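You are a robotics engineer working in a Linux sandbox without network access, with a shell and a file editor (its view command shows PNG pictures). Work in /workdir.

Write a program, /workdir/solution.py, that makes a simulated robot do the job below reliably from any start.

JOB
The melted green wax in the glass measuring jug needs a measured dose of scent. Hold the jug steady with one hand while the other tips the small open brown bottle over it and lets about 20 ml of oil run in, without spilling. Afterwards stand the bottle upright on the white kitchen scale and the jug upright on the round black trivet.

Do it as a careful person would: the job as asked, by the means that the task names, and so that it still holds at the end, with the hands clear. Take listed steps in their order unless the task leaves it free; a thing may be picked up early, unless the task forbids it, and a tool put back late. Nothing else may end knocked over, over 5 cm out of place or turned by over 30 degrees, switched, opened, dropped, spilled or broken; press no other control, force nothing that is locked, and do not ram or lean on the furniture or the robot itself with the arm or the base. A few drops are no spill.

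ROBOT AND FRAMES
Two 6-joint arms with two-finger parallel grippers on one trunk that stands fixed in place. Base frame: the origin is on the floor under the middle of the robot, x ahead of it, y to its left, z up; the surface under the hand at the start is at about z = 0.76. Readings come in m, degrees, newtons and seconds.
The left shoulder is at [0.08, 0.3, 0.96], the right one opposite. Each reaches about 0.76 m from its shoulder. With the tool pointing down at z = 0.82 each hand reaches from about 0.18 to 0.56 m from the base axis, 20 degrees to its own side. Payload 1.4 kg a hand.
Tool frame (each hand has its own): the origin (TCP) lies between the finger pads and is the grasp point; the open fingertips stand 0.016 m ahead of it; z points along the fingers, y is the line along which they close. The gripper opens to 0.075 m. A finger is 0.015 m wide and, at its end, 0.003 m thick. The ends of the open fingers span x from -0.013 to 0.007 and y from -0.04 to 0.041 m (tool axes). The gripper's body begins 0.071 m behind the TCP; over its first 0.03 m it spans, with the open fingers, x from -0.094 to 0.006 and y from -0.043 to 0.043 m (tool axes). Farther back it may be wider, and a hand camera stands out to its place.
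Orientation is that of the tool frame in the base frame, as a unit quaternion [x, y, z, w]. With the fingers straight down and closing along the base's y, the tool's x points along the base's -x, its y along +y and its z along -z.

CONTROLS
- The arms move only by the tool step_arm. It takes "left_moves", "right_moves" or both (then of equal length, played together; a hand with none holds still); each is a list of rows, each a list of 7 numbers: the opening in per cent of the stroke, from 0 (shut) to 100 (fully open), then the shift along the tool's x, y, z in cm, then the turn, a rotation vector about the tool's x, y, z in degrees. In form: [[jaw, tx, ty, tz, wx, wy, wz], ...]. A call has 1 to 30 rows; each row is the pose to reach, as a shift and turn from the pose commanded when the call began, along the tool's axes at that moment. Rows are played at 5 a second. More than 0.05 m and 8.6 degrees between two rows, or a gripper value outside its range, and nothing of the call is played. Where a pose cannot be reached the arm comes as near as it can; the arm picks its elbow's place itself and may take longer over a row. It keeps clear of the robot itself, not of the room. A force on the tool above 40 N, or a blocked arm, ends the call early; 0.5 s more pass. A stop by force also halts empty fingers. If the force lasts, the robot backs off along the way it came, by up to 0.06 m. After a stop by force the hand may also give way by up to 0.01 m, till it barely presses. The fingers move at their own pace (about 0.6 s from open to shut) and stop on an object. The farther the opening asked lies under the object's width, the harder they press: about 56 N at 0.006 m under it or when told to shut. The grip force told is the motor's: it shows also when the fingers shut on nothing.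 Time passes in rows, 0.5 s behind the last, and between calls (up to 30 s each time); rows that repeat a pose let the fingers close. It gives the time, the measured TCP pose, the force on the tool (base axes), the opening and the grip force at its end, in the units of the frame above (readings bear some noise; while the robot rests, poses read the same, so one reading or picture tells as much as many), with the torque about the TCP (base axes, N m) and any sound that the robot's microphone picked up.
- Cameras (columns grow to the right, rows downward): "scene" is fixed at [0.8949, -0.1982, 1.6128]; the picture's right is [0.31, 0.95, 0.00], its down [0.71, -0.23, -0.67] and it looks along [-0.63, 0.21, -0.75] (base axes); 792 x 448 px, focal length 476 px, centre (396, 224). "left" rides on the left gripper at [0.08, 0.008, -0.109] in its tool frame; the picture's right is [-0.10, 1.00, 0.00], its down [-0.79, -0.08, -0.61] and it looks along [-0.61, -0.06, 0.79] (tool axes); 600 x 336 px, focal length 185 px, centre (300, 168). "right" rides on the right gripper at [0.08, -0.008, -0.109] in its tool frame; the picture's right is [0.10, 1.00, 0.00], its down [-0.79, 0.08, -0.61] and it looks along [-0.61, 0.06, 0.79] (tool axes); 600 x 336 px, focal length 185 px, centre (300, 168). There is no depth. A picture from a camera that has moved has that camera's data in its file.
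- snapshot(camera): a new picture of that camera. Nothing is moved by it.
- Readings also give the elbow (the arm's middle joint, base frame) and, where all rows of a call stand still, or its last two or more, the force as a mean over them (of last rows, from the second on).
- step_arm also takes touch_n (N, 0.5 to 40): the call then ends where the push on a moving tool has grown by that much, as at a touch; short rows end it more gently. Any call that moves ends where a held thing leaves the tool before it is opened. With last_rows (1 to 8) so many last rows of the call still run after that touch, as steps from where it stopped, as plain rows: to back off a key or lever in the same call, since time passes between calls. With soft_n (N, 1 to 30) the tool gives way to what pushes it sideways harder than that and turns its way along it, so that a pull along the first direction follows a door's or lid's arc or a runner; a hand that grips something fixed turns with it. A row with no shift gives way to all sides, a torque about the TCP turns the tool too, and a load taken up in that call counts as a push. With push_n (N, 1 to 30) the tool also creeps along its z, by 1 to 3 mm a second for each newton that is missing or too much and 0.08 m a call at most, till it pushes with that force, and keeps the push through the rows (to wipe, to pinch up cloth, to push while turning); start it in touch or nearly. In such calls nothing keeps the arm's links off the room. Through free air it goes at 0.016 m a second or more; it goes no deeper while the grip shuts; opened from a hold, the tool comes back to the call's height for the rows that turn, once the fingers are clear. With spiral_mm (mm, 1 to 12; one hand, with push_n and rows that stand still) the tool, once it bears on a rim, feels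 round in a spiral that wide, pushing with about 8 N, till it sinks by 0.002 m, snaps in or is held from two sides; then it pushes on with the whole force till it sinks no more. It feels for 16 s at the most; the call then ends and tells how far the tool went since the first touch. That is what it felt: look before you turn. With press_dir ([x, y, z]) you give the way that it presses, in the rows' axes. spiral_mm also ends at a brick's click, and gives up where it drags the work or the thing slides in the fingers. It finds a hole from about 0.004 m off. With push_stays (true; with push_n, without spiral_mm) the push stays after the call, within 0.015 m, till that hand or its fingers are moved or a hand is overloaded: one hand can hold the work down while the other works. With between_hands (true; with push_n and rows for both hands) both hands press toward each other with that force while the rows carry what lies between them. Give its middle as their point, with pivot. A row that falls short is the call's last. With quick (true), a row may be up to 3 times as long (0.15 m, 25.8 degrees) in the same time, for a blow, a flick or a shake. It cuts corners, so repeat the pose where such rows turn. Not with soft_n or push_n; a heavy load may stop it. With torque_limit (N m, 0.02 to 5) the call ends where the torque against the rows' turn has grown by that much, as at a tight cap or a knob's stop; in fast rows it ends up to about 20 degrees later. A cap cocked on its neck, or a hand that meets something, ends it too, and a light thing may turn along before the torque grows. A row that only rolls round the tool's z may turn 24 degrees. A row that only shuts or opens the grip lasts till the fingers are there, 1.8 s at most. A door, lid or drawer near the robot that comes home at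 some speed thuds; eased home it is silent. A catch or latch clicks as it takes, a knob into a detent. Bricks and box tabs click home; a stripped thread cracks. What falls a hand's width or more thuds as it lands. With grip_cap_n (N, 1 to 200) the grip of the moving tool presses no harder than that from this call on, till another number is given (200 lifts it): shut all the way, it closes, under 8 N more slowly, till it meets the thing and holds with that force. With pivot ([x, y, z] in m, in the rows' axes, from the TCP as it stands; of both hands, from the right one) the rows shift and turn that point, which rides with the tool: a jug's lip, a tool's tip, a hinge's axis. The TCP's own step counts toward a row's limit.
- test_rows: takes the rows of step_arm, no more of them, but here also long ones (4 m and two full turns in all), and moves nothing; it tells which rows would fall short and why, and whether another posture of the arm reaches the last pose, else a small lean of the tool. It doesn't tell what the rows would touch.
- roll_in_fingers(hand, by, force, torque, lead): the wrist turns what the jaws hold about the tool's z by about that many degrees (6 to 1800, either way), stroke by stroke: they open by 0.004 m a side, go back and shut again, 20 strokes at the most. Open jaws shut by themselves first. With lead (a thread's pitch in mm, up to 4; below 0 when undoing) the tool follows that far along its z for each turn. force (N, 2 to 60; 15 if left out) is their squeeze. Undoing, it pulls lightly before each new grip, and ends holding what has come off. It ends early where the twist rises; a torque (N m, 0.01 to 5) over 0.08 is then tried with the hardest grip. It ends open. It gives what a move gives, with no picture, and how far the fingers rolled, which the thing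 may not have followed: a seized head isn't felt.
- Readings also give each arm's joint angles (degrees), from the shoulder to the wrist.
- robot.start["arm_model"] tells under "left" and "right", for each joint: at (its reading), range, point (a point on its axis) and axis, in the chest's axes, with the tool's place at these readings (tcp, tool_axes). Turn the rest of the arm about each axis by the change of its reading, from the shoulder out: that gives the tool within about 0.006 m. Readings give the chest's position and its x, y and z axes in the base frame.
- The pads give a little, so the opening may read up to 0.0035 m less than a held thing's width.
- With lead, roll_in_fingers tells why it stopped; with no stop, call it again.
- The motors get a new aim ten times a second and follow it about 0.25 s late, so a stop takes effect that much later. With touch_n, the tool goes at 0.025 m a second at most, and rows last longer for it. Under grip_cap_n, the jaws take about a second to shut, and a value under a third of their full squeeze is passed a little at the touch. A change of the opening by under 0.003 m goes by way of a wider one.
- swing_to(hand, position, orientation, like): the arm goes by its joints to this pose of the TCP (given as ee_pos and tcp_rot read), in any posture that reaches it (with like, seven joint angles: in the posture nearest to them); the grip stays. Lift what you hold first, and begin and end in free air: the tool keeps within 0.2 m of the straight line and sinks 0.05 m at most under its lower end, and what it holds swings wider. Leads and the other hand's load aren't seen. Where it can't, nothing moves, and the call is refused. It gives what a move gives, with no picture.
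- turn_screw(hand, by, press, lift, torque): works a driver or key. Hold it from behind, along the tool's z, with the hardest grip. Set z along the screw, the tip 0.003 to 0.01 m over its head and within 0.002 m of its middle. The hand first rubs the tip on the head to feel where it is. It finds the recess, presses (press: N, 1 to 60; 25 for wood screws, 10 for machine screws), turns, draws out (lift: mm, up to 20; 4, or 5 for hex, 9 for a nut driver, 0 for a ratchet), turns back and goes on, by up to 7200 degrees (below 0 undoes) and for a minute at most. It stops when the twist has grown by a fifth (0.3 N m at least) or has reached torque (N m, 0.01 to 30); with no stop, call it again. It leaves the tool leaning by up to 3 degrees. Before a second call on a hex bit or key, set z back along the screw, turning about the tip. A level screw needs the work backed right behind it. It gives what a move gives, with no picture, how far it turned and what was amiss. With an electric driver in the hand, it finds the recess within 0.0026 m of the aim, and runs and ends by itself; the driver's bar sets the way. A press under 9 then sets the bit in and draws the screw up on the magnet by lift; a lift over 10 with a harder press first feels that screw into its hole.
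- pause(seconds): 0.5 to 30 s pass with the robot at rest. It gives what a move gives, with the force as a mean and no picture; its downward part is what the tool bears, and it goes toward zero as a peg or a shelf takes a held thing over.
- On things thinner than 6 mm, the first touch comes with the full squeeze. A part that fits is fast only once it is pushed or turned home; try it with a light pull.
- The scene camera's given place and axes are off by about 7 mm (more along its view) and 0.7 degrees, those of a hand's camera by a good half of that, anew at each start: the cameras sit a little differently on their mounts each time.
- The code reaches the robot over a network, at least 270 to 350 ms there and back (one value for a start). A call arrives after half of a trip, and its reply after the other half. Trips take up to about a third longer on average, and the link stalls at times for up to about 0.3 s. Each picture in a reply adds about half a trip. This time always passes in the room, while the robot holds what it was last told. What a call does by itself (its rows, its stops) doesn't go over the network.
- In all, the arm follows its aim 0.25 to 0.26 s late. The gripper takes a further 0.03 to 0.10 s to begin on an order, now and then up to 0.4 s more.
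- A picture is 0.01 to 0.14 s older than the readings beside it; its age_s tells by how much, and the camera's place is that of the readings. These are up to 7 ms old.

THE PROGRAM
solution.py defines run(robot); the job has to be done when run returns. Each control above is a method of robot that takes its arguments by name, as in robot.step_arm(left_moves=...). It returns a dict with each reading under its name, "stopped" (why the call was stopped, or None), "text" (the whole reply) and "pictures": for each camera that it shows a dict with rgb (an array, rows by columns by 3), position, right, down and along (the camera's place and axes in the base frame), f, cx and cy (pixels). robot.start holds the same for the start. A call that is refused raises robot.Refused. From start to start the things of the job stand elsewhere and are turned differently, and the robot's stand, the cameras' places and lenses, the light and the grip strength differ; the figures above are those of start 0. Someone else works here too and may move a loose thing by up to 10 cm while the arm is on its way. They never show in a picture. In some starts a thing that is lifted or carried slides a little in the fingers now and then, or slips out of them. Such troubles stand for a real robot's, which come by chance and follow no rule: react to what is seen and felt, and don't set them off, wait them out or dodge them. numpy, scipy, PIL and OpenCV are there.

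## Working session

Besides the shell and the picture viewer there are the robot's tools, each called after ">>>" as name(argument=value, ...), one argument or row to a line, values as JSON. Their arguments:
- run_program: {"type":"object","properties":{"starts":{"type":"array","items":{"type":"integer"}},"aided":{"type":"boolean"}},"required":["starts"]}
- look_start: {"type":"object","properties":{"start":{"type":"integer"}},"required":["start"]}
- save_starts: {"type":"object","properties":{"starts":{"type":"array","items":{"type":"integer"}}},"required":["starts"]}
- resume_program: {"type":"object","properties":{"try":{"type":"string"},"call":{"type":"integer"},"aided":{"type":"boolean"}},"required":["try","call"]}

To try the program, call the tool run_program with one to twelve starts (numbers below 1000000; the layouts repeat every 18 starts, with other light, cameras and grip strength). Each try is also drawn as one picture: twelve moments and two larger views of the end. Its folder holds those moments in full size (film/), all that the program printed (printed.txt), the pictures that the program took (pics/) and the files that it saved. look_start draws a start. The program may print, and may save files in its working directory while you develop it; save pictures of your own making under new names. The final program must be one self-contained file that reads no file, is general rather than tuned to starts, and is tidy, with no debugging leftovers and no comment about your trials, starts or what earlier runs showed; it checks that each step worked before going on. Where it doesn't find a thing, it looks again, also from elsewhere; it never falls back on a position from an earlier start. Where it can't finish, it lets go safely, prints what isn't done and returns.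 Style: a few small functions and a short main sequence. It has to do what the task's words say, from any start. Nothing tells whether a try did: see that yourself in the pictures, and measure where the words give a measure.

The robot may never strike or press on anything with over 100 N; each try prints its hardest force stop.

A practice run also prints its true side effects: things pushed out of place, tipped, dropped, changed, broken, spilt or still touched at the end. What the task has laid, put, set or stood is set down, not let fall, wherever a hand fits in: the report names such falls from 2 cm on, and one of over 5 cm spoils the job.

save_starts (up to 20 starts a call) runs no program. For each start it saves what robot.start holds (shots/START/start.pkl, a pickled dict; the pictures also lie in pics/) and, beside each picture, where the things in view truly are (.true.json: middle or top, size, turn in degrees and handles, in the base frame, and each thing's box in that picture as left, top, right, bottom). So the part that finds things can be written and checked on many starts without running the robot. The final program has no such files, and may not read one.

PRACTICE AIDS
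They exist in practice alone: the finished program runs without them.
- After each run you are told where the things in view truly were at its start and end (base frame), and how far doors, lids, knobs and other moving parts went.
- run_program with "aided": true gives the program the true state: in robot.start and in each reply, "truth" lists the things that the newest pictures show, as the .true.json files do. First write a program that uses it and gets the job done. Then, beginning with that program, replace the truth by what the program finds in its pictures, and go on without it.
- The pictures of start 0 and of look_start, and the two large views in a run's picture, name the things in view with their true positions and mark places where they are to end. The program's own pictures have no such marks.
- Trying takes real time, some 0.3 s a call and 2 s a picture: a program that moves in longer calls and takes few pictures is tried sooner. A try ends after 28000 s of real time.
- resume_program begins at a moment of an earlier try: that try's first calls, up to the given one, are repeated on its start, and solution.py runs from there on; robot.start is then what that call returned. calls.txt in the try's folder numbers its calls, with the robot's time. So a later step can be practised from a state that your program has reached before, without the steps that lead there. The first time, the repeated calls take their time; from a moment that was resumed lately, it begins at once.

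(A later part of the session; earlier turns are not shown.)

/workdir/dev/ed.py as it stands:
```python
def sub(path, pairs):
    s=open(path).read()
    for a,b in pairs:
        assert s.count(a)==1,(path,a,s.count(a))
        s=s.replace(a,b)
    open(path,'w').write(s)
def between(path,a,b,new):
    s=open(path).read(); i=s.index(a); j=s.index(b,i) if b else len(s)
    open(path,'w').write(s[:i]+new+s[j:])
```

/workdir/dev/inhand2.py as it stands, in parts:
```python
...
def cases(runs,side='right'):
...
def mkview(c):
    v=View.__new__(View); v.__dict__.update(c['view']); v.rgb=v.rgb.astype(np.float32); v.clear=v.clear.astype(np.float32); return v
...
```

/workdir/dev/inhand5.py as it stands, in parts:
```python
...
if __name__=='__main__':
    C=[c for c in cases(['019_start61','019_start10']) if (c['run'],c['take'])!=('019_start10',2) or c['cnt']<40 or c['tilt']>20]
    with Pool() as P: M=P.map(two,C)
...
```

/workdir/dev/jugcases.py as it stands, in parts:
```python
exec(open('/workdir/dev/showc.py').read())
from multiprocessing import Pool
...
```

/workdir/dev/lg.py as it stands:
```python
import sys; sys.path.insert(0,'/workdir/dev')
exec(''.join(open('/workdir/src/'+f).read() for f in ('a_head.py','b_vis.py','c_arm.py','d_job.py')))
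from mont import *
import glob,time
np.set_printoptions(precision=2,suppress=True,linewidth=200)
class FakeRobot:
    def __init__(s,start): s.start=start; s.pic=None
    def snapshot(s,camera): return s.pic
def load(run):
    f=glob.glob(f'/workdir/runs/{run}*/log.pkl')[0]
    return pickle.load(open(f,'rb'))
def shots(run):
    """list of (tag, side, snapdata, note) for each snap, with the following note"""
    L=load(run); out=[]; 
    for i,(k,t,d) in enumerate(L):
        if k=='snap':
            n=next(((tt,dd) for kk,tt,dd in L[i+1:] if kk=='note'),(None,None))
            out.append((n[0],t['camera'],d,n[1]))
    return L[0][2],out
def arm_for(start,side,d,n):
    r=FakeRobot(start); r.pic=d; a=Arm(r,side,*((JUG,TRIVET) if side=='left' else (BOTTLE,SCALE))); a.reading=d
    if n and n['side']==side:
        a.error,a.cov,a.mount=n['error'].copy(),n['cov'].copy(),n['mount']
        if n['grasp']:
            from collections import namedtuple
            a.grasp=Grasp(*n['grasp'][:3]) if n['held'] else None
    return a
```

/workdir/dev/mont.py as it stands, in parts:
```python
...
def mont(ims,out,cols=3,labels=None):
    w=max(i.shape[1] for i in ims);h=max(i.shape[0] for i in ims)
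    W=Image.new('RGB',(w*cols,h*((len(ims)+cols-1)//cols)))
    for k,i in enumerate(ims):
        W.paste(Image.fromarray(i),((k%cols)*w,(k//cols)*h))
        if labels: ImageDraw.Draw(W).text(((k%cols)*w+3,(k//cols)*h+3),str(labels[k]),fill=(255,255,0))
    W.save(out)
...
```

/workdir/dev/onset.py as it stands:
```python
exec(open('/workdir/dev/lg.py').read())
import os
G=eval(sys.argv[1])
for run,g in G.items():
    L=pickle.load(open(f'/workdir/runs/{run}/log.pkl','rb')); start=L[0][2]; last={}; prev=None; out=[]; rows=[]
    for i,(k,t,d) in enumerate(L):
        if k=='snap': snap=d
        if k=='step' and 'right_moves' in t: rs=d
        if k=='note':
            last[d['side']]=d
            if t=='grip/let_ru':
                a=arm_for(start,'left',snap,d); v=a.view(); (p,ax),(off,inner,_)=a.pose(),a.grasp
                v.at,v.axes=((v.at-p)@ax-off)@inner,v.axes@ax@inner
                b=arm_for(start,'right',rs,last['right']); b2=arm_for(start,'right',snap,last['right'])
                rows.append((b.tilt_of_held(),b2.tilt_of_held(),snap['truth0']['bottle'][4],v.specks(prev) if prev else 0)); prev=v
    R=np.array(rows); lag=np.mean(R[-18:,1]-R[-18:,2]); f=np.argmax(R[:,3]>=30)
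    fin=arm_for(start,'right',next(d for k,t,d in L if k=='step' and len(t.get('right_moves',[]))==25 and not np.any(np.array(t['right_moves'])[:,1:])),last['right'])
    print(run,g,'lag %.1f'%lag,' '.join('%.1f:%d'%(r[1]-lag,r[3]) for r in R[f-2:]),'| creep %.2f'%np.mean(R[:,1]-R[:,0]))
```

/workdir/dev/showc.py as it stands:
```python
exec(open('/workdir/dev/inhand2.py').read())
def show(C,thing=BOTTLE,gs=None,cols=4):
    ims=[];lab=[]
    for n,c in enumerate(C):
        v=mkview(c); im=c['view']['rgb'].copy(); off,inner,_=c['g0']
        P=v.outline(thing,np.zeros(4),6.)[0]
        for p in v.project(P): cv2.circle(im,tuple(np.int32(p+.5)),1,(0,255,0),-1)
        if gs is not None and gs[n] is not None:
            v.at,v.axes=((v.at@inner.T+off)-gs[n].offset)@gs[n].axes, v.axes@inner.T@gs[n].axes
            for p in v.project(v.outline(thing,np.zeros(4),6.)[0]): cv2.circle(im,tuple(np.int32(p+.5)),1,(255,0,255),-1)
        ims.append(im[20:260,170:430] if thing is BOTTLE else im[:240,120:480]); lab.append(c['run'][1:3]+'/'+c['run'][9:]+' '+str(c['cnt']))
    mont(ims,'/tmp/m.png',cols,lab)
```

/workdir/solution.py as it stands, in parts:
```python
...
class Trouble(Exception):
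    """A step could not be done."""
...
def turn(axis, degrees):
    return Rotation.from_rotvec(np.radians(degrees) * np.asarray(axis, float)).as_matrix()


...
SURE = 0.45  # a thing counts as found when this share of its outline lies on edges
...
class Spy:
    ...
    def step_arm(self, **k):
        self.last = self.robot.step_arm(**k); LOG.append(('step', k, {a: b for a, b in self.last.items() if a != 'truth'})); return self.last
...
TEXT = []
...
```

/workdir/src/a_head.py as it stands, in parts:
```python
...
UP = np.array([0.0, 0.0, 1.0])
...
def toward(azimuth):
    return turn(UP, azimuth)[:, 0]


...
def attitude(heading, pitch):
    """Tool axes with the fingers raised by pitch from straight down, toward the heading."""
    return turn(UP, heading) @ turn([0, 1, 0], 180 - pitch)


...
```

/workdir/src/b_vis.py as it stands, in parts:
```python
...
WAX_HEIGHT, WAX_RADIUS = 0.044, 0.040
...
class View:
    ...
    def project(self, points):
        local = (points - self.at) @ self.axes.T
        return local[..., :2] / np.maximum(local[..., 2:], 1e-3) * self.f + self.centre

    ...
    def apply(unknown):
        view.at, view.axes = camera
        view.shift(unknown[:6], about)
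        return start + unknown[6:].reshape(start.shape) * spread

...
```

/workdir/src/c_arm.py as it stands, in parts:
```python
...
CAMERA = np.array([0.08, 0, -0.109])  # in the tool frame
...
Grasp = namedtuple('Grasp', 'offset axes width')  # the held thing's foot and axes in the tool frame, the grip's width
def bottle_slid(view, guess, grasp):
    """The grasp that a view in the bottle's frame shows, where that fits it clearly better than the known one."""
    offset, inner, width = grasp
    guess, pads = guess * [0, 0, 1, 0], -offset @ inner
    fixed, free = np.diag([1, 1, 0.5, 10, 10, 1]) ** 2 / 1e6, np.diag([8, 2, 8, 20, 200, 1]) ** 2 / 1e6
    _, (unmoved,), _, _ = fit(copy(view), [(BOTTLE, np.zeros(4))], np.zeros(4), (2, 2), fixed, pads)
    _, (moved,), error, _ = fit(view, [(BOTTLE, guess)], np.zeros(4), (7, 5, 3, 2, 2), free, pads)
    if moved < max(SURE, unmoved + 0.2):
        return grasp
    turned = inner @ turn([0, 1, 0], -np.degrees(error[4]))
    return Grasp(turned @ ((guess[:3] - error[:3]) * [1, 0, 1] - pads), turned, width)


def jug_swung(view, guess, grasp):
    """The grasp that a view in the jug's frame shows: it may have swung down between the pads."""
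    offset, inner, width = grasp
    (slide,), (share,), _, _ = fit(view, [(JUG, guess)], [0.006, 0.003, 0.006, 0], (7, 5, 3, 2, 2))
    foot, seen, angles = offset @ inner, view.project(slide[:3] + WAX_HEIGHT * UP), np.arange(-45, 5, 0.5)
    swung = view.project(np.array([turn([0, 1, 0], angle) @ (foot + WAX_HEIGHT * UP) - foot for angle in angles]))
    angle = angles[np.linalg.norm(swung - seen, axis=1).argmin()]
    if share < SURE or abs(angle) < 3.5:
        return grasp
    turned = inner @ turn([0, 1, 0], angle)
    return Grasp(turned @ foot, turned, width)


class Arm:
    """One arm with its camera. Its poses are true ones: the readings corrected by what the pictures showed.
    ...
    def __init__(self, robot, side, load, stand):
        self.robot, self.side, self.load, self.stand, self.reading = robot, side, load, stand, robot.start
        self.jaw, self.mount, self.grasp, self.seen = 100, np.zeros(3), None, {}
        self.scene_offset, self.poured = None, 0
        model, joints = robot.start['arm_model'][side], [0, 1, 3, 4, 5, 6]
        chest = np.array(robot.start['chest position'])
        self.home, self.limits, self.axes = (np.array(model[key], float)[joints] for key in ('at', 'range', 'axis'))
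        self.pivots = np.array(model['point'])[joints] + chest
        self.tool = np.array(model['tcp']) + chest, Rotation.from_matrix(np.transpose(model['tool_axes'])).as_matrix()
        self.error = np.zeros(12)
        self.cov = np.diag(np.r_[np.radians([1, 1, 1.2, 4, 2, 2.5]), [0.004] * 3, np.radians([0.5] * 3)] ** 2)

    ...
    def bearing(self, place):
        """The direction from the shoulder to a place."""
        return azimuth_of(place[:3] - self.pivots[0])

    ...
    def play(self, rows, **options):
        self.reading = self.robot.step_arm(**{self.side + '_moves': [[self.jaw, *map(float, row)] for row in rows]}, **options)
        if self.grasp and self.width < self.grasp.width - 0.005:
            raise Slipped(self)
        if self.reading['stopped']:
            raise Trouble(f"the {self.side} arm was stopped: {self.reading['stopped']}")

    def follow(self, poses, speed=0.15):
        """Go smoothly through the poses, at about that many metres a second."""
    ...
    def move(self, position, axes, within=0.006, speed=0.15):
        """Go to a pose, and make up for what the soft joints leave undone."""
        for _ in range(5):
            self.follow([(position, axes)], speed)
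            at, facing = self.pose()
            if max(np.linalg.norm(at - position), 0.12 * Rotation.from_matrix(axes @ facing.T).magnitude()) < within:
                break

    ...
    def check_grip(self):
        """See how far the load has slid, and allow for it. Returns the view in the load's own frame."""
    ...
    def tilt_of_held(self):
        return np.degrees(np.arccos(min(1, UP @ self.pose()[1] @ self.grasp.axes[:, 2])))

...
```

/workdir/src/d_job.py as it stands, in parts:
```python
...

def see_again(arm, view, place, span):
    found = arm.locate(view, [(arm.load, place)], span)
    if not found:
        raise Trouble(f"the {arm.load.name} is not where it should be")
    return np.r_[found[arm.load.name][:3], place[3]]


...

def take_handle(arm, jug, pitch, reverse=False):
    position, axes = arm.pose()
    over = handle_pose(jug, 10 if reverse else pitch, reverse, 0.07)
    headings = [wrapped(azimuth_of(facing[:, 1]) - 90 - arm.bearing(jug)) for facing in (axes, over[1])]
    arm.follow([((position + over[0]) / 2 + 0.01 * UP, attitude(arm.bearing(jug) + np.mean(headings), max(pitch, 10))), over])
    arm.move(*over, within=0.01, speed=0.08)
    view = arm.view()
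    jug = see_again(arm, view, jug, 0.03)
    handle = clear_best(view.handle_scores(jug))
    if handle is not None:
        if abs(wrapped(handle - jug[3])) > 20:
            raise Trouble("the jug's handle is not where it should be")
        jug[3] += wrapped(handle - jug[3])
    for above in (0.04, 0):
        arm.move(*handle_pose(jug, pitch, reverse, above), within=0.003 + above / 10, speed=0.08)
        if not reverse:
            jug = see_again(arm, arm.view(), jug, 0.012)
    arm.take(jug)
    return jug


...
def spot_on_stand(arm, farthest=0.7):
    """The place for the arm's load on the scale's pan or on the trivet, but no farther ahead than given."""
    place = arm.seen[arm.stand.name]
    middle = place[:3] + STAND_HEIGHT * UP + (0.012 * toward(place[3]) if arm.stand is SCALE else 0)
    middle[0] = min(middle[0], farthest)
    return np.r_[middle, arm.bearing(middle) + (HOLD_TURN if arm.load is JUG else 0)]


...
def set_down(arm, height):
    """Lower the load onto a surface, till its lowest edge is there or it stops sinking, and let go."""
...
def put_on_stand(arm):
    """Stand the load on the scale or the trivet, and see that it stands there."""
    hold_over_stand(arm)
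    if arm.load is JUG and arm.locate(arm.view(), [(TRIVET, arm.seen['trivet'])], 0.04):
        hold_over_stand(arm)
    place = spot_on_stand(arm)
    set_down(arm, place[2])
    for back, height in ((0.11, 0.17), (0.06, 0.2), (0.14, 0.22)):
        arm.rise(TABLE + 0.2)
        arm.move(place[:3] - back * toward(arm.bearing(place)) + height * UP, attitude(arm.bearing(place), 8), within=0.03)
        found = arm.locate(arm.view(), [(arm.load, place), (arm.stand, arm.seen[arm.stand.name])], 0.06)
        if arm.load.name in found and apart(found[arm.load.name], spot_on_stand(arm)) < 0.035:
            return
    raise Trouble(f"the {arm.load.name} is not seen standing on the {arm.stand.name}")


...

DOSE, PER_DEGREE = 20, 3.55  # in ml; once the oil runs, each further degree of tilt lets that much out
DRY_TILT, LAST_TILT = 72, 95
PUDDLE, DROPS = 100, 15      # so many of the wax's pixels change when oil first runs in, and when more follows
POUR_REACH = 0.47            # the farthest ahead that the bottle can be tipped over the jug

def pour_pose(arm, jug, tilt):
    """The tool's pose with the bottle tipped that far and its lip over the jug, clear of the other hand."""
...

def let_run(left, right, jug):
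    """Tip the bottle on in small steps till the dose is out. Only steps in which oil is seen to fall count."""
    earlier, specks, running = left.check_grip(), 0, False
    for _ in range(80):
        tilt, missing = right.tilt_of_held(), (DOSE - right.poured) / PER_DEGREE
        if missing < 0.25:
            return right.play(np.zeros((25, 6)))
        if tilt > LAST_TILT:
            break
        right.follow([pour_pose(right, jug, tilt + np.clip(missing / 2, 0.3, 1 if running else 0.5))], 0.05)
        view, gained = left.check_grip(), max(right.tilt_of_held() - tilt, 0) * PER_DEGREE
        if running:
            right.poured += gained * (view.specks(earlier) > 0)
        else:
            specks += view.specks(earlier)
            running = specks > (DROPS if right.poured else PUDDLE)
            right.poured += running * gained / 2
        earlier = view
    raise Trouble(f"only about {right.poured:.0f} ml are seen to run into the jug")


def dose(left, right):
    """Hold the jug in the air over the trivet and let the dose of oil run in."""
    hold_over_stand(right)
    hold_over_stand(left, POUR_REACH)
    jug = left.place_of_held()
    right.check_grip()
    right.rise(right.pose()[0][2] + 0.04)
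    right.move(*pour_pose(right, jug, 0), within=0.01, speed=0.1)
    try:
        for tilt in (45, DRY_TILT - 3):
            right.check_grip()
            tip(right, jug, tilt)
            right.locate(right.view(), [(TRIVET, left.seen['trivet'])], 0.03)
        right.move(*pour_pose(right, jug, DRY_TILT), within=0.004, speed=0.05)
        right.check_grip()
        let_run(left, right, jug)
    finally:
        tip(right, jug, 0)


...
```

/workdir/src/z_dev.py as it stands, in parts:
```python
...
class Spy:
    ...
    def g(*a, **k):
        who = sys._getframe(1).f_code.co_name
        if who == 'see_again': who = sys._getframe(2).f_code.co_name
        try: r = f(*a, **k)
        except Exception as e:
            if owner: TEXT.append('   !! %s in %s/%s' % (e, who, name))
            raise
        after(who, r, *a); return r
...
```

```bash
cd /workdir; python - <<'E'
exec(open('dev/ed.py').read())
sub('src/c_arm.py',[
("""    if moved < max(SURE, unmoved + 0.2):
        return grasp
    turned = inner @ turn([0, 1, 0], -np.degrees(error[4]))
    return Grasp(turned @ ((guess[:3] - error[:3]) * [1, 0, 1] - pads), turned, width)
""","""    slide, turned = (guess[:3] - error[:3]) * [1, 0, 1], inner @ turn([0, 1, 0], -np.degrees(error[4]))
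    if moved < max(SURE, unmoved + (0.2 if abs(slide[2]) < 0.008 else 0)):
        return grasp
    return Grasp(turned @ (slide - pads), turned, width)
"""),
("np.arange(-45, 5, 0.5)","np.arange(-45, 0, 0.5)"),
("abs(angle) < 3.5:","angle > -3.5:")])
between('src/d_job.py','def let_run','def dose','''def let_run(left, right, jug):
    """Tip the bottle on in small steps till the dose is out. The steps count while oil is seen to fall."""
    earlier, running, changed, unseen = left.check_grip(), False, 0, 0
    for _ in range(80):
        tilt, missing = right.tilt_of_held(), (DOSE - right.poured) / PER_DEGREE
        if missing < 0.25:
            return right.play(np.zeros((25, 6)))
        if tilt > LAST_TILT:
            break
        right.follow([pour_pose(right, jug, tilt + np.clip(missing / 2, 0.3, 1 if running else 0.5))], 0.05)
        view = left.check_grip()
        specks, gained, earlier = view.specks(earlier), (right.tilt_of_held() - tilt) * PER_DEGREE, view
        if not running:
            changed += specks
            running = changed > (DROPS if right.poured else PUDDLE)
            right.poured += gained / 2 if running else 0
        elif specks or not unseen:
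            right.poured, unseen = right.poured + gained, 0 if specks else gained
        else:  # no oil in two steps on end
            right.poured, running, changed, unseen = right.poured - unseen, False, 0, 0
    raise Trouble(f"only about {right.poured:.0f} ml are seen to run into the jug")


''')
E
cp -r src dev/src_ctx5; cat > dev/z_inject.py <<'E'

# ---- DEV: pretend that things were moved
_s=survey; _n={}
def survey(arm):
    r=_s(arm); _n[arm.side]=_n.get(arm.side,0)+1
    if _n[arm.side]==1: r=r+([0.03,-0.085,0,0] if arm.side=='right' else [-0.05,0.07,0,0]); TEXT.append('   >> inject load')
    return r
_fj=find_jug
def find_jug(arm):
    r=_fj(arm); _n['fj']=_n.get('fj',0)+1
    if _n['fj']==1: r=r+[0.03,0.06,0,0]; TEXT.append('   >> inject jug')
    return r
_w2=Arm.watch_stand
def w2(arm):
    k=arm.side+'w'; _n[k]=_n.get(k,0)+1
    if _n[k]==(3 if arm.side=='right' else 7):
        arm.seen[arm.stand.name]=arm.seen[arm.stand.name]+[0.06,-0.07,0,0]; TEXT.append('   >> inject stand')
    _w2(arm)
Arm.watch_stand=w2
E
cat src/*.py dev/z_inject.py > solution.py
```

```text
(no output)
```

>>> run_program(
  starts=[40,47],
  aided=true,
)

```text
start 40: the program ran to its end; ended at 471 s after 343 calls; force stops 0; side effects: none; picture: runs/020_start40/film.png
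truly, at the start (base frame, m): glass measuring jug middle [0.469, 0.221, 0.809], turned -104.0 degrees; fragrance oil bottle middle [0.539, -0.09, 0.816], turned -85.0 degrees; kitchen scale pan top [0.498, -0.3, 0.778], turned -90.0 degrees; trivet top [0.395, -0.03, 0.778], turned -90.0 degrees; kitchen scale tare button middle [0.394, -0.355, 0.779], slid to -0.0 (shut 0.0, open 0.002); kitchen scale middle [0.48, -0.3, 0.769], turned -90.0 degrees; lid middle [0.43, -0.45, 0.768], turned -90.0 degrees; trivet middle [0.395, -0.03, 0.769], turned -90.0 degrees; craft stick middle [0.67, 0.435, 0.761], turned -92.0 degrees; craft stick middle [0.682, 0.424, 0.761], turned -91.0 degrees; candle lighter middle [0.345, -0.67, 0.774], turned -90.0 degrees; spoon middle [0.42, 0.62, 0.769], turned 5.0 degrees; spoon rest middle [0.675, -0.47, 0.774], turned -6.0 degrees; craft stick middle [0.697, 0.441, 0.761], turned -90.0 degrees; candle wick middle [0.668, -0.066, 0.828]; lighter button middle [0.345, -0.643, 0.79], slid to -0.0 (shut 0.0, open 0.004)
truly, at the end (base frame, m): glass measuring jug middle [0.405, -0.016, 0.827], turned -108.0 degrees; fragrance oil bottle middle [0.495, -0.3, 0.834], turned -108.0 degrees; kitchen scale pan top [0.498, -0.3, 0.778], turned -90.0 degrees; trivet top [0.395, -0.03, 0.778], turned -90.0 degrees; kitchen scale tare button middle [0.394, -0.355, 0.779], slid to -0.0 (shut 0.0, open 0.002); kitchen scale middle [0.48, -0.3, 0.769], turned -90.0 degrees; trivet middle [0.395, -0.03, 0.769], turned -90.0 degrees; lid middle [0.43, -0.45, 0.768], turned -90.0 degrees; candle lighter middle [0.345, -0.67, 0.774], turned -90.0 degrees; lighter button middle [0.345, -0.643, 0.79], slid to -0.0 (shut 0.0, open 0.004); candle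 wick middle [0.668, -0.066, 0.828]; spoon rest middle [0.675, -0.47, 0.774], turned -6.0 degrees; sponge middle [0.425, -0.68, 0.776]; wicked paper cup middle [0.696, -0.058, 0.804], turned -50.0 degrees; wicked paper cup middle [0.767, -0.149, 0.804], turned -65.0 degrees; wicked paper cup middle [0.737, 0.034, 0.804], turned -10.0 degrees
truly, parts that move: kitchen scale tare button slides from 0 (shut) to 2 (open) mm: -0 at the start, -0 to -0 on the way, -0 at the end; lighter button slides from 0 (shut) to 4 (open) mm: -0 at the start, -0 to -0 on the way, -0 at the end
Trouble: the bottle is not where it should be
Trouble: the jug is not where it should be

start 47: the program ran to its end; ended at 389 s after 287 calls; force stops 0; side effects: none; picture: runs/020_start47/film.png
truly, at the start (base frame, m): glass measuring jug middle [0.453, 0.213, 0.809], turned -81.0 degrees; fragrance oil bottle middle [0.424, -0.11, 0.816], turned -116.0 degrees; kitchen scale pan top [0.498, -0.25, 0.778], turned -90.0 degrees; trivet top [0.461, 0.021, 0.778], turned -6.0 degrees; kitchen scale tare button middle [0.394, -0.305, 0.779], slid to -0.0 (shut 0.0, open 0.002); kitchen scale middle [0.48, -0.25, 0.769], turned -90.0 degrees; lid middle [0.43, -0.4, 0.768], turned -90.0 degrees; candle lighter middle [0.345, -0.62, 0.774], turned -90.0 degrees; trivet middle [0.461, 0.021, 0.769], turned -6.0 degrees; lighter button middle [0.345, -0.593, 0.79], slid to -0.0 (shut 0.0, open 0.004); spoon rest middle [0.675, -0.42, 0.774], turned -6.0 degrees; sponge middle [0.425, -0.63, 0.776]; craft stick middle [0.67, 0.485, 0.761], turned -92.0 degrees; craft stick middle [0.682, 0.474, 0.761], turned -91.0 degrees; craft stick middle [0.697, 0.491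, 0.761], turned -90.0 degrees; craft stick middle [0.712, 0.469, 0.761], turned -88.0 degrees
truly, at the end (base frame, m): glass measuring jug middle [0.466, 0.038, 0.827], turned -98.0 degrees; fragrance oil bottle middle [0.501, -0.248, 0.834], turned -129.0 degrees; kitchen scale pan top [0.498, -0.25, 0.778], turned -90.0 degrees; trivet top [0.461, 0.021, 0.778], turned -6.0 degrees; kitchen scale tare button middle [0.394, -0.305, 0.779], slid to -0.0 (shut 0.0, open 0.002); kitchen scale middle [0.48, -0.25, 0.769], turned -90.0 degrees; trivet middle [0.461, 0.021, 0.769], turned -6.0 degrees; lid middle [0.43, -0.4, 0.768], turned -90.0 degrees; candle wick middle [0.668, -0.016, 0.828]; wicked paper cup middle [0.696, -0.008, 0.804], turned -50.0 degrees; candle lighter middle [0.345, -0.62, 0.774], turned -90.0 degrees; lighter button middle [0.345, -0.593, 0.79], slid to -0.0 (shut 0.0, open 0.004); wicked paper cup middle [0.737, 0.084, 0.804], turned -10.0 degrees; spoon rest middle [0.675, -0.42, 0.774], turned -6.0 degrees; polka dot tray middle [0.753, 0.021, 0.78], turned -112.0 degrees; sponge middle [0.425, -0.63, 0.776]
truly, parts that move: kitchen scale tare button slides from 0 (shut) to 2 (open) mm: -0 at the start, -0 to -0 on the way, -0 at the end; lighter button slides from 0 (shut) to 4 (open) mm: -0 at the start, -0 to -0 on the way, -0 at the end
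Trouble: the bottle is not where it should be
Trouble: the jug is not where it should be
```

```bash
cd /workdir; python dev/sumry.py 020 | cut -c1-300; for r in runs/020*; do grep -A2 '>>' $r/notes.txt | cut -c1-130; done
```

```text
020_start40 brim ['80.24'] end 85.29 lag 0.7 pitch l46/85 r56/55 | w ['40.6'] | rel l:F-3.7,z3,t2 r:F1.0,z18,t0 l:F0.4,z21,t3 | moved ['92', '91'] | t 470.5 the bottle is not where it should be; the jug is not where it should be
020_start47 brim ['80.08'] end 85.66 lag 1.5 pitch l46/82 r56/56 | w ['41.2'] | rel r:F3.2,z23,t5 l:F-3.2,z17,t1 | moved ['92', '92'] | t 388.7 the bottle is not where it should be; the jug is not where it should be
   >> inject load
 13.3 #2 r take_bottle  w74.9 
 25.8 #3 r survey       w74.9  | bottle z0 off [ 1. -0.  1.] t0 | trivet z0 off [ 2. -0.  0.] t0 | scale z0 off [ 3. -1.  0.] t0
--
   >> inject stand
 53.9 #12 r WATCH        w40.6 offset [15. -8.] moved 92 | scale z0 off [ 3. -1.  0.] t0
 58.5 #13 r grip/hold_o  w40.6 tilt 0.7 pitch 56 grip 55 | bottle z13 off [ 4. -0.  1.] t1
--
   >> inject load
110.8 #33 l find_jug     w74.9  | jug z0 off [-4.  2.  0.] t0 az-76
115.2 #34 l find_jug     w74.9  | jug z0 off [-3. -1.  0.] t0 az-76
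--
   >> inject jug
121.1 #35 l take_handle  w74.9 
133.8 #38 l survey       w74.9  | jug z0 off [-3. -0.  0.] t0 az-76 | trivet z0 off [-8.  3.  0.] t0
--
   >> inject stand
206.9 #61 l grip/hold_o  w12.0 tilt 0.3 pitch 46 grip 85 | jug z16 off [-1.  0.  2.] t1 az-1
211.6 #63 l grip/hold_o  w12.0 tilt 0.5 pitch 46 grip 85 | jug z16 off [-1.  0.  1.] t1 az-1
   >> inject load
 13.1 #2 r take_bottle  w74.9 
 30.8 #3 r survey       w74.9  | bottle z0 off [-4. -1.  1.] t0 | trivet z0 off [-5. -1.  0.] t0 | scale z0 off [-1. -1.  0.] t0
--
   >> inject stand
 58.4 #12 r WATCH        w41.2 offset [-9.  3.] moved 92 | scale z0 off [-1. -1.  0.] t0
 63.2 #13 r grip/hold_o  w41.2 tilt 0.2 pitch 56 grip 56 | bottle z33 off [2. 2. 1.] t1
--
   >> inject load
 94.6 #27 l find_jug     w74.9  | jug z0 off [-4. -2.  0.] t0 az-99
 99.2 #28 l find_jug     w74.9  | jug z0 off [ 0. -3.  0.] t0 az-99
--
   >> inject jug
107.0 #29 l take_handle  w74.9 
124.0 #32 l survey       w74.9  | jug z0 off [ 2. -6.  0.] t0 az-99 | trivet z0 off [-14.  -5.   0.] t0
--
   >> inject stand
172.7 #50 l WATCH        w12.1 offset [-22.  -1.] moved 92 | trivet z0 off [-14.  -5.   0.] t0
176.9 #51 l grip/hold_o  w12.1 tilt 0.4 pitch 46 grip 82 | jug z30 off [-4. -2.  2.] t1 az-2
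```

View /workdir/runs/020_start47/film.png

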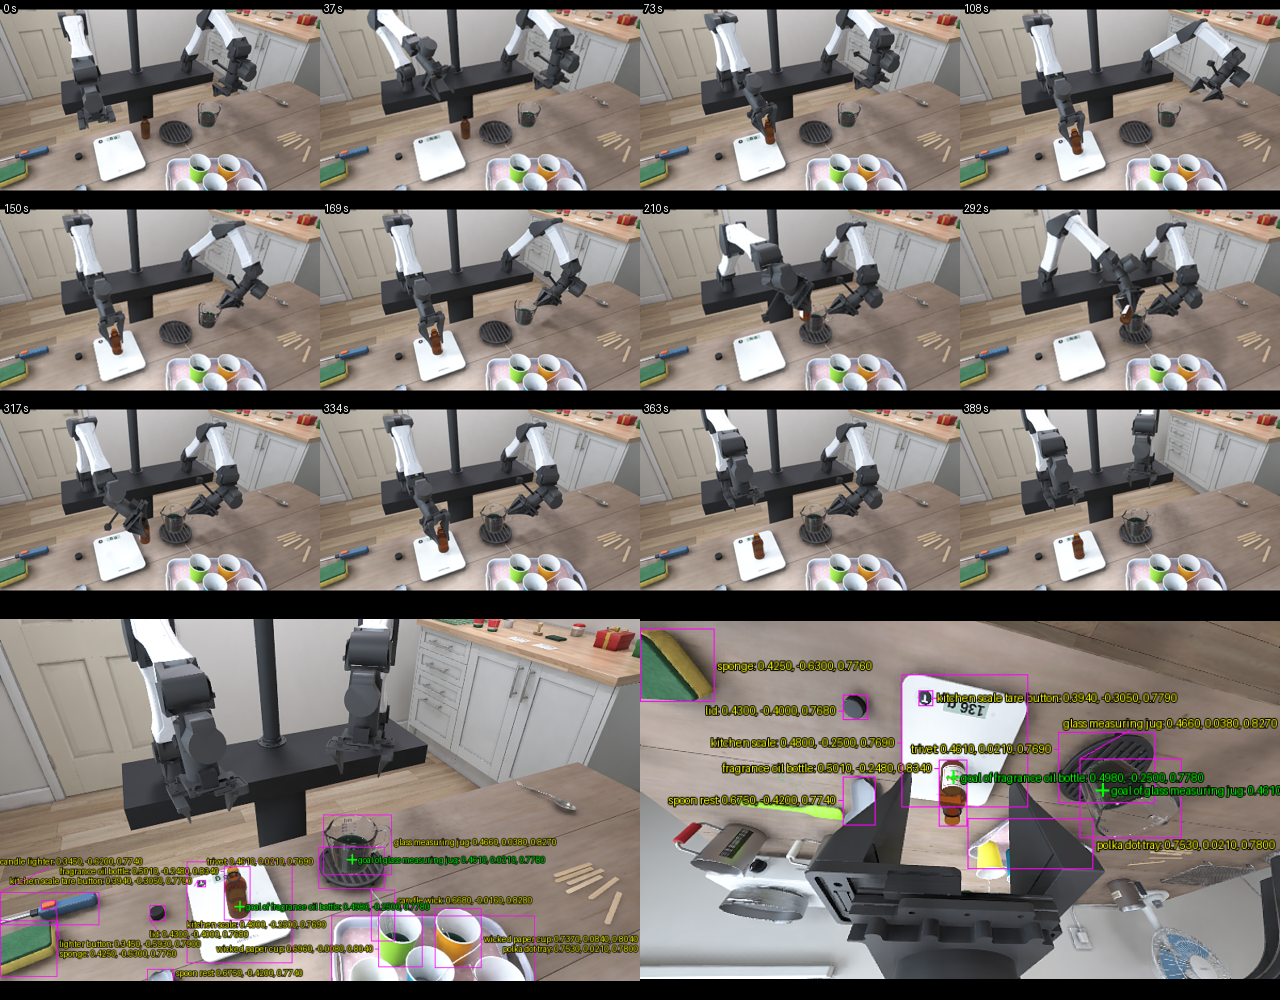

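```bash
cd /workdir; python dev/onset.py "{'020_start47':16,'020_start40':0}"; for r in 020_start47; do grep "let_ru" runs/$r/notes.txt | sed -E 's/^ *([0-9.]+) .*btilt ([0-9.]+) \(([0-9.]+)\) ml ([0-9.]+).*/\2(\3)\4/' | tr '\n' ' '; echo; done; grep "let_ru" runs/020_start47/notes.txt | tail -9 | cut -c1-12 | tr '\n' ' '; python dev/sumry.py 020 >/dev/null
```

```text
020_start47 16 lag 1.5 77.6:0 78.4:0 78.6:463 80.4:42 81.1:25 82.5:14 83.4:26 83.8:0 84.2:21 | creep -0.00
020_start40 0 lag 0.7 78.6:0 78.8:0 79.5:362 80.4:32 81.4:88 82.3:118 83.3:49 84.0:17 84.6:16 | creep 0.00
71.96(70.0)0.0 72.90(71.0)0.0 73.27(72.0)0.0 74.10(73.0)0.0 74.65(73.0)0.0 75.30(74.0)0.0 76.22(75.0)0.0 76.56(75.0)0.0 77.24(76.0)0.0 78.02(76.0)0.0 78.27(77.0)0.0 79.04(78.0)0.0 79.85(78.0)0.0 80.08(79.0)0.0 81.81(80.0)0.4 82.61(81.0)6.6 83.82(82.0)9.4 84.88(83.0)13.7 85.27(84.0)17.4 85.66(84.0)18.8 
262.4 #80 l  265.3 #81 l  268.2 #82 l  271.1 #83 l  274.0 #84 l  276.9 #85 l  279.8 #86 l  282.7 #87 l  285.5 #88 l  
```

View /tmp/m.png

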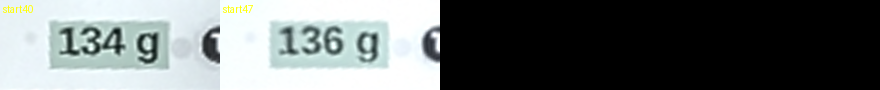

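```bash
cd /workdir; python - <<'E'
import json,glob,numpy as np
f=glob.glob('shots/0/**/*right*.true.json',recursive=True)[0]
d=json.load(open(f)); d=d if isinstance(d,list) else d.get('things',d)
print([t for t in d if 'bottle' in t['name']])
for wall in (1.0,1.5,2,2.5):
    zs=np.arange(3,113,.5)+.25; R=np.interp(zs,[0,4,75,82,96,113],[18,21,21,19,10.5,10.5])-wall
    xs=np.arange(-21,21,.1)+.05
    W=2*np.sqrt(np.maximum(R[:,None]**2-xs**2,0))*.5*.1/1000
    def V(t):
        t=np.radians(t); h=zs[:,None]*np.cos(t)-xs*np.sin(t); return W[h<113*np.cos(t)-(10.5-wall)*np.sin(t)].sum()
    v=V(79); print(wall,'V at 78.5/79: %.1f %.1f'%(V(78.5),v),'level %.1f'%zs[np.searchsorted(np.cumsum(W.sum(1)),v)],'out by 84.8: %.1f'%(v-V(84.8)),'level after %.1f'%zs[np.searchsorted(np.cumsum(W.sum(1)),V(84.8))])
E
cat > /tmp/lv.py <<'E'
exec(open('/workdir/dev/showc.py').read())
C=cases(['019_start10','019_start37'])
ims=[];lab=[]
for run in ('019_start10','019_start37'):
    S=[c for c in C if c['run']==run and c['tilt']<5]
    for c in (S[1],S[-1]):
        v=mkview(c); Z,Yy=np.meshgrid(np.linspace(.115,-.005,480),np.linspace(-.03,.03,240),indexing='ij')
        px=v.project(np.stack([0*Z,Yy,Z],-1)).astype(np.float32); im=cv2.remap(c['view']['rgb'],px[...,0],px[...,1],cv2.INTER_CUBIC)
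        im=np.uint8(255*(im/255)**.55)
        for z in range(0,111,10): y=int((115-z)*4); cv2.line(im,(0,y),(14,y),(0,255,0),1); cv2.putText(im,str(z),(15,y+4),0,.35,(0,255,0))
        ims.append(im); lab.append(run[4:]+' %d'%c['cnt'])
mont(ims,'/tmp/m.png',4,lab)
E
python /tmp/lv.py
```

```text
[{'name': 'fragrance oil bottle', 'centre': [0.463, 0.037, 0.816], 'size': [0.042, 0.042, 0.113], 'yaw': 53.0, 'tilt': 0, 'foot_top_z': [0.76, 0.873], 'box': [490, 146, 600, 220]}]
1.0 V at 78.5/79: 66.8 64.8 level 54.8 out by 84.8: 23.5 level after 35.8
1.5 V at 78.5/79: 65.3 63.4 level 56.2 out by 84.8: 22.8 level after 37.2
2 V at 78.5/79: 63.8 62.0 level 57.8 out by 84.8: 22.1 level after 38.2
2.5 V at 78.5/79: 62.2 60.5 level 59.2 out by 84.8: 21.4 level after 39.2
```

View /tmp/m.png

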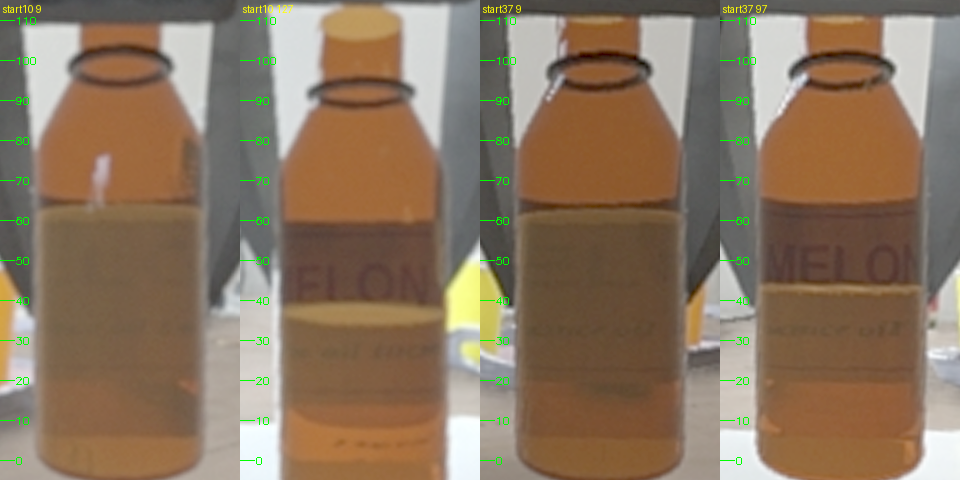

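```bash
cd /workdir
sed -i 's/DOSE, PER_DEGREE = 20, 3.55 /DOSE, PER_DEGREE = 20, 3.6  /' src/d_job.py; cat src/[a-d]*.py > /tmp/s.py; wc -l /tmp/s.py; awk 'length>120{print FILENAME":"FNR": "$0}' src/[a-d]*.py; python -m pyflakes /tmp/s.py 2>&1 | head
```

```text
866 /tmp/s.py
src/b_vis.py:77:         red, green, blue = np.moveaxis(np.log((cv2.GaussianBlur(self.rgb, (0, 0), 0.8) + 8) / (self.table_colour + 8)), 2, 0)
src/b_vis.py:96:             outer = [all(cv2.pointPolygonTest(other, tuple(pixel), True) < -1 for _, other in loops if other is not hull)
src/b_vis.py:116:         offset = offsets[best] + np.clip(0.25 * (before - after) / np.minimum(before - 2 * peak + after, -1e-6), -0.5, 0.5)
src/c_arm.py:94:         return np.array(self.reading[self.side + '_ee_pos']), Rotation.from_quat(self.reading[self.side + '_tcp_rot']).as_matrix()
src/c_arm.py:105:         self.reading = self.robot.step_arm(**{self.side + '_moves': [[self.jaw, *map(float, row)] for row in rows]}, **options)
src/c_arm.py:118:         lengths = np.maximum(np.linalg.norm(np.diff(positions, axis=0), axis=1), 0.25 * (turns[1:] * turns[:-1].inv()).magnitude())
src/c_arm.py:125:             self.play(np.c_[100 * back.apply(positions[rest] - positions[first]), (back * turns[rest]).as_rotvec(degrees=True)])
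src/d_job.py:57:         poses = [(jug[:3] + WAX_HEIGHT * UP - axes @ (distance * turn([0, 1, 0], -22)[:, 2] + CAMERA), axes) for axes in attitudes]
src/d_job.py:79:     arm.follow([((position + over[0]) / 2 + 0.01 * UP, attitude(arm.bearing(jug) + np.mean(headings), max(pitch, 10))), over])
src/d_job.py:176:         arm.move(place[:3] - back * toward(arm.bearing(place)) + height * UP, attitude(arm.bearing(place), 8), within=0.03)
python3.13: No module named pyflakes
```

```bash
cd /workdir; python - <<'E'
exec(open('dev/ed.py').read())
sub('src/b_vis.py',[
("""        red, green, blue = np.moveaxis(np.log((cv2.GaussianBlur(self.rgb, (0, 0), 0.8) + 8) / (self.table_colour + 8)), 2, 0)
""","""        ratios = (cv2.GaussianBlur(self.rgb, (0, 0), 0.8) + 8) / (self.table_colour + 8)
        red, green, blue = np.moveaxis(np.log(ratios), 2, 0)
"""),
("""            outer = [all(cv2.pointPolygonTest(other, tuple(pixel), True) < -1 for _, other in loops if other is not hull)
                     for pixel in pixels]
""","""            others = [other for _, other in loops if other is not hull]
            outer = [all(cv2.pointPolygonTest(other, tuple(pixel), True) < -1 for other in others) for pixel in pixels]
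"""),
("""        offset = offsets[best] + np.clip(0.25 * (before - after) / np.minimum(before - 2 * peak + after, -1e-6), -0.5, 0.5)
""","""        bend = np.minimum(before - 2 * peak + after, -1e-6)
        offset = offsets[best] + np.clip(0.25 * (before - after) / bend, -0.5, 0.5)
""")])
sub('src/c_arm.py',[
("""        return np.array(self.reading[self.side + '_ee_pos']), Rotation.from_quat(self.reading[self.side + '_tcp_rot']).as_matrix()
""","""        position, quaternion = self.reading[self.side + '_ee_pos'], self.reading[self.side + '_tcp_rot']
        return np.array(position), Rotation.from_quat(quaternion).as_matrix()
"""),
("""        self.reading = self.robot.step_arm(**{self.side + '_moves': [[self.jaw, *map(float, row)] for row in rows]}, **options)
""","""        moves = [[self.jaw, *map(float, row)] for row in rows]
        self.reading = self.robot.step_arm(**{self.side + '_moves': moves}, **options)
"""),
("""        lengths = np.maximum(np.linalg.norm(np.diff(positions, axis=0), axis=1), 0.25 * (turns[1:] * turns[:-1].inv()).magnitude())
        run = np.r_[0, np.cumsum(lengths + 1e-6)]
""","""        shifts, angles = np.linalg.norm(np.diff(positions, axis=0), axis=1), (turns[1:] * turns[:-1].inv()).magnitude()
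        run = np.r_[0, np.cumsum(np.maximum(shifts, 0.25 * angles) + 1e-6)]
"""),
("""            self.play(np.c_[100 * back.apply(positions[rest] - positions[first]), (back * turns[rest]).as_rotvec(degrees=True)])
""","""            self.play(np.c_[100 * back.apply(positions[rest] - positions[first]),
                            (back * turns[rest]).as_rotvec(degrees=True)])
"""),
("""        self.scene_offset, self.poured = None, 0
""","""        self.scene_offset, self.poured = None, 0  # the scene camera's error at the stand; ml let out so far
"""),
("""    fixed, free = np.diag([1, 1, 0.5, 10, 10, 1]) ** 2 / 1e6, np.diag([8, 2, 8, 20, 200, 1]) ** 2 / 1e6
""","""    fixed, free = (np.diag(spread) ** 2 / 1e6 for spread in ([1, 1, 0.5, 10, 10, 1], [8, 2, 8, 20, 200, 1]))  # mm, mrad
""")])
sub('src/d_job.py',[
("""        poses = [(jug[:3] + WAX_HEIGHT * UP - axes @ (distance * turn([0, 1, 0], -22)[:, 2] + CAMERA), axes) for axes in attitudes]
""","""        in_view = CAMERA + distance * turn([0, 1, 0], -22)[:, 2]
        poses = [(jug[:3] + WAX_HEIGHT * UP - axes @ in_view, axes) for axes in attitudes]
"""),
("""    arm.follow([((position + over[0]) / 2 + 0.01 * UP, attitude(arm.bearing(jug) + np.mean(headings), max(pitch, 10))), over])
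""","""    halfway = (position + over[0]) / 2 + 0.01 * UP, attitude(arm.bearing(jug) + np.mean(headings), max(pitch, 10))
    arm.follow([halfway, over])
"""),
("""def take_handle(arm, jug, pitch, reverse=False):
""","""def take_handle(arm, jug, pitch, reverse=False):
    \"\"\"Come down over the handle, looking at the jug on the way, and grip it. Returns the jug's place.\"\"\"
"""),
("""def see_again(arm, view, place, span):
""","""def see_again(arm, view, place, span):
    \"\"\"The load's place as a nearer view shows it.\"\"\"
"""),
("""    place = spot_on_stand(arm)
    set_down(arm, place[2])
""","""    place = spot_on_stand(arm)
    heading = arm.bearing(place)
    set_down(arm, place[2])
"""),
("""        arm.move(place[:3] - back * toward(arm.bearing(place)) + height * UP, attitude(arm.bearing(place), 8), within=0.03)
""","""        arm.move(place[:3] - back * toward(heading) + height * UP, attitude(heading, 8), within=0.03)
"""),
("DOSE, PER_DEGREE = 20, 3.6   #","DOSE, PER_DEGREE = 20, 3.6   #"),
("DRY_TILT, LAST_TILT = 72, 95\n","DRY_TILT, LAST_TILT = 72, 95  # between these tilts the jug is watched for oil\n"),
("DOSE, PER_DEGREE = 20, 3.6   #","DOSE, PER_DEGREE = 20, 3.6    #"),
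("PUDDLE, DROPS = 100, 15      #","PUDDLE, DROPS = 100, 15       #"),
("POUR_REACH = 0.47            #","POUR_REACH = 0.47             #"),
])
E
python - <<'E'
import re
s=''.join(open('/workdir/src/'+f).read() for f in ('a_head.py','b_vis.py','c_arm.py','d_job.py')).rstrip()+'\n'
open('/workdir/solution.py','w').write(s)
import ast; t=ast.parse(s)
names=[n.id for n in ast.walk(t) if isinstance(n,ast.Name) and isinstance(n.ctx,ast.Load)]+[n.attr for n in ast.walk(t) if isinstance(n,ast.Attribute)]
defs=[n.name for n in ast.walk(t) if isinstance(n,(ast.FunctionDef,ast.ClassDef))]+[n.id for b in t.body if isinstance(b,ast.Assign) for n in ast.walk(b) if isinstance(n,ast.Name) and isinstance(n.ctx,ast.Store)]+[a.asname or a.name for n in t.body if isinstance(n,(ast.Import,ast.ImportFrom)) for a in n.names]
print('unused',[d for d in defs if d not in names]); print([len(l) for l in s.split('\n') if len(l)>120]); print(re.findall(r'\n{4,}',s))
exec(s)
E
sed -n '/^# -* pouring/,$p' solution.py
```

```text
unused []
[]
[]
# ---------------------------------------------------------------- pouring

DOSE, PER_DEGREE = 20, 3.6    # in ml; once the oil runs, each further degree of tilt lets that much out
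DRY_TILT, LAST_TILT = 72, 95  # between these tilts the jug is watched for oil
PUDDLE, DROPS = 100, 15       # so many of the wax's pixels change when oil first runs in, and when more follows
POUR_REACH = 0.47             # the farthest ahead that the bottle can be tipped over the jug


def pour_pose(arm, jug, tilt):
    """The tool's pose with the bottle tipped that far and its lip over the jug, clear of the other hand."""
    height, back = (np.interp(tilt, [0, 30, 50, 60, 70, 78, 85], values) for values in (
        [0.14, 0.115, 0.08, 0.067, 0.056, 0.048, 0.04], [0.09, 0.05, 0.025, 0.012, 0.01, 0.01, 0.01]))
    tipped, way = turn(toward(jug[3] + 147), tilt), toward(jug[3] + 57)
    lip = jug[:3] + (RIM_HEIGHT + height) * UP - back * way
    return arm.pose_to_hold(np.r_[lip - tipped @ (BOTTLE_HEIGHT * UP + 0.009 * way), jug[3] + 12], tipped)


def tip(arm, jug, goal):
    """Tip the bottle over the jug, forward or back, to that tilt."""
    tilts = np.linspace(arm.tilt_of_held(), goal, 8)[1:]
    arm.follow([pour_pose(arm, jug, tilt) for tilt in tilts], 0.08)


def let_run(left, right, jug):
    """Tip the bottle on in small steps till the dose is out. The steps count while oil is seen to fall."""
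    earlier, running, changed, unseen = left.check_grip(), False, 0, 0
    for _ in range(80):
        tilt, missing = right.tilt_of_held(), (DOSE - right.poured) / PER_DEGREE
        if missing < 0.25:
            return right.play(np.zeros((25, 6)))
        if tilt > LAST_TILT:
            break
        right.follow([pour_pose(right, jug, tilt + np.clip(missing / 2, 0.3, 1 if running else 0.5))], 0.05)
        view = left.check_grip()
        specks, gained, earlier = view.specks(earlier), (right.tilt_of_held() - tilt) * PER_DEGREE, view
        if not running:
            changed += specks
            running = changed > (DROPS if right.poured else PUDDLE)
            right.poured += gained / 2 if running else 0
        elif specks or not unseen:
            right.poured, unseen = right.poured + gained, 0 if specks else gained
        else:  # no oil in two steps on end
            right.poured, running, changed, unseen = right.poured - unseen, False, 0, 0
    raise Trouble(f"only about {right.poured:.0f} ml are seen to run into the jug")


def dose(left, right):
    """Hold the jug in the air over the trivet and let the dose of oil run in."""
    hold_over_stand(right)
    hold_over_stand(left, POUR_REACH)
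    jug = left.place_of_held()
    right.check_grip()
    right.rise(right.pose()[0][2] + 0.04)
    right.move(*pour_pose(right, jug, 0), within=0.01, speed=0.1)
    try:
        for tilt in (45, DRY_TILT - 3):
            right.check_grip()
            tip(right, jug, tilt)
            right.locate(right.view(), [(TRIVET, left.seen['trivet'])], 0.03)
        right.move(*pour_pose(right, jug, DRY_TILT), within=0.004, speed=0.05)
        right.check_grip()
        let_run(left, right, jug)
    finally:
        tip(right, jug, 0)


# ---------------------------------------------------------------- the job

def make_room(left, right, trouble):
    """After a trouble: the bottle leaves the jug's side, a load that slipped is put down, empty hands draw away."""
    slipped = trouble.arm if isinstance(trouble, Slipped) else None
    if right.grasp and right is not slipped:
        hold_over_stand(right)
    for arm in (right, left):
        if arm is slipped or not arm.grasp:
            put_down(arm)


def run(robot):
    left, right = Arm(robot, 'left', JUG, TRIVET), Arm(robot, 'right', BOTTLE, SCALE)
    steps = {"dose the wax": lambda: dose(left, right),
             "stand the bottle on the scale": lambda: put_on_stand(right),
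             "stand the jug on the trivet": lambda: put_on_stand(left)}
    trouble = None
    for _ in range(20):
        try:
            if trouble:
                make_room(left, right, trouble)
            for name in list(steps):
                steps[name]()
                del steps[name]
            return
        except (Trouble, robot.Refused) as error:
            trouble = error
            print(f"Trouble: {trouble}")
            if isinstance(trouble, Lost):
                break
    for arm in (right, left):
        with suppress(Trouble, robot.Refused):
            put_down(arm)
    print("Not done: " + "; ".join(steps))
```

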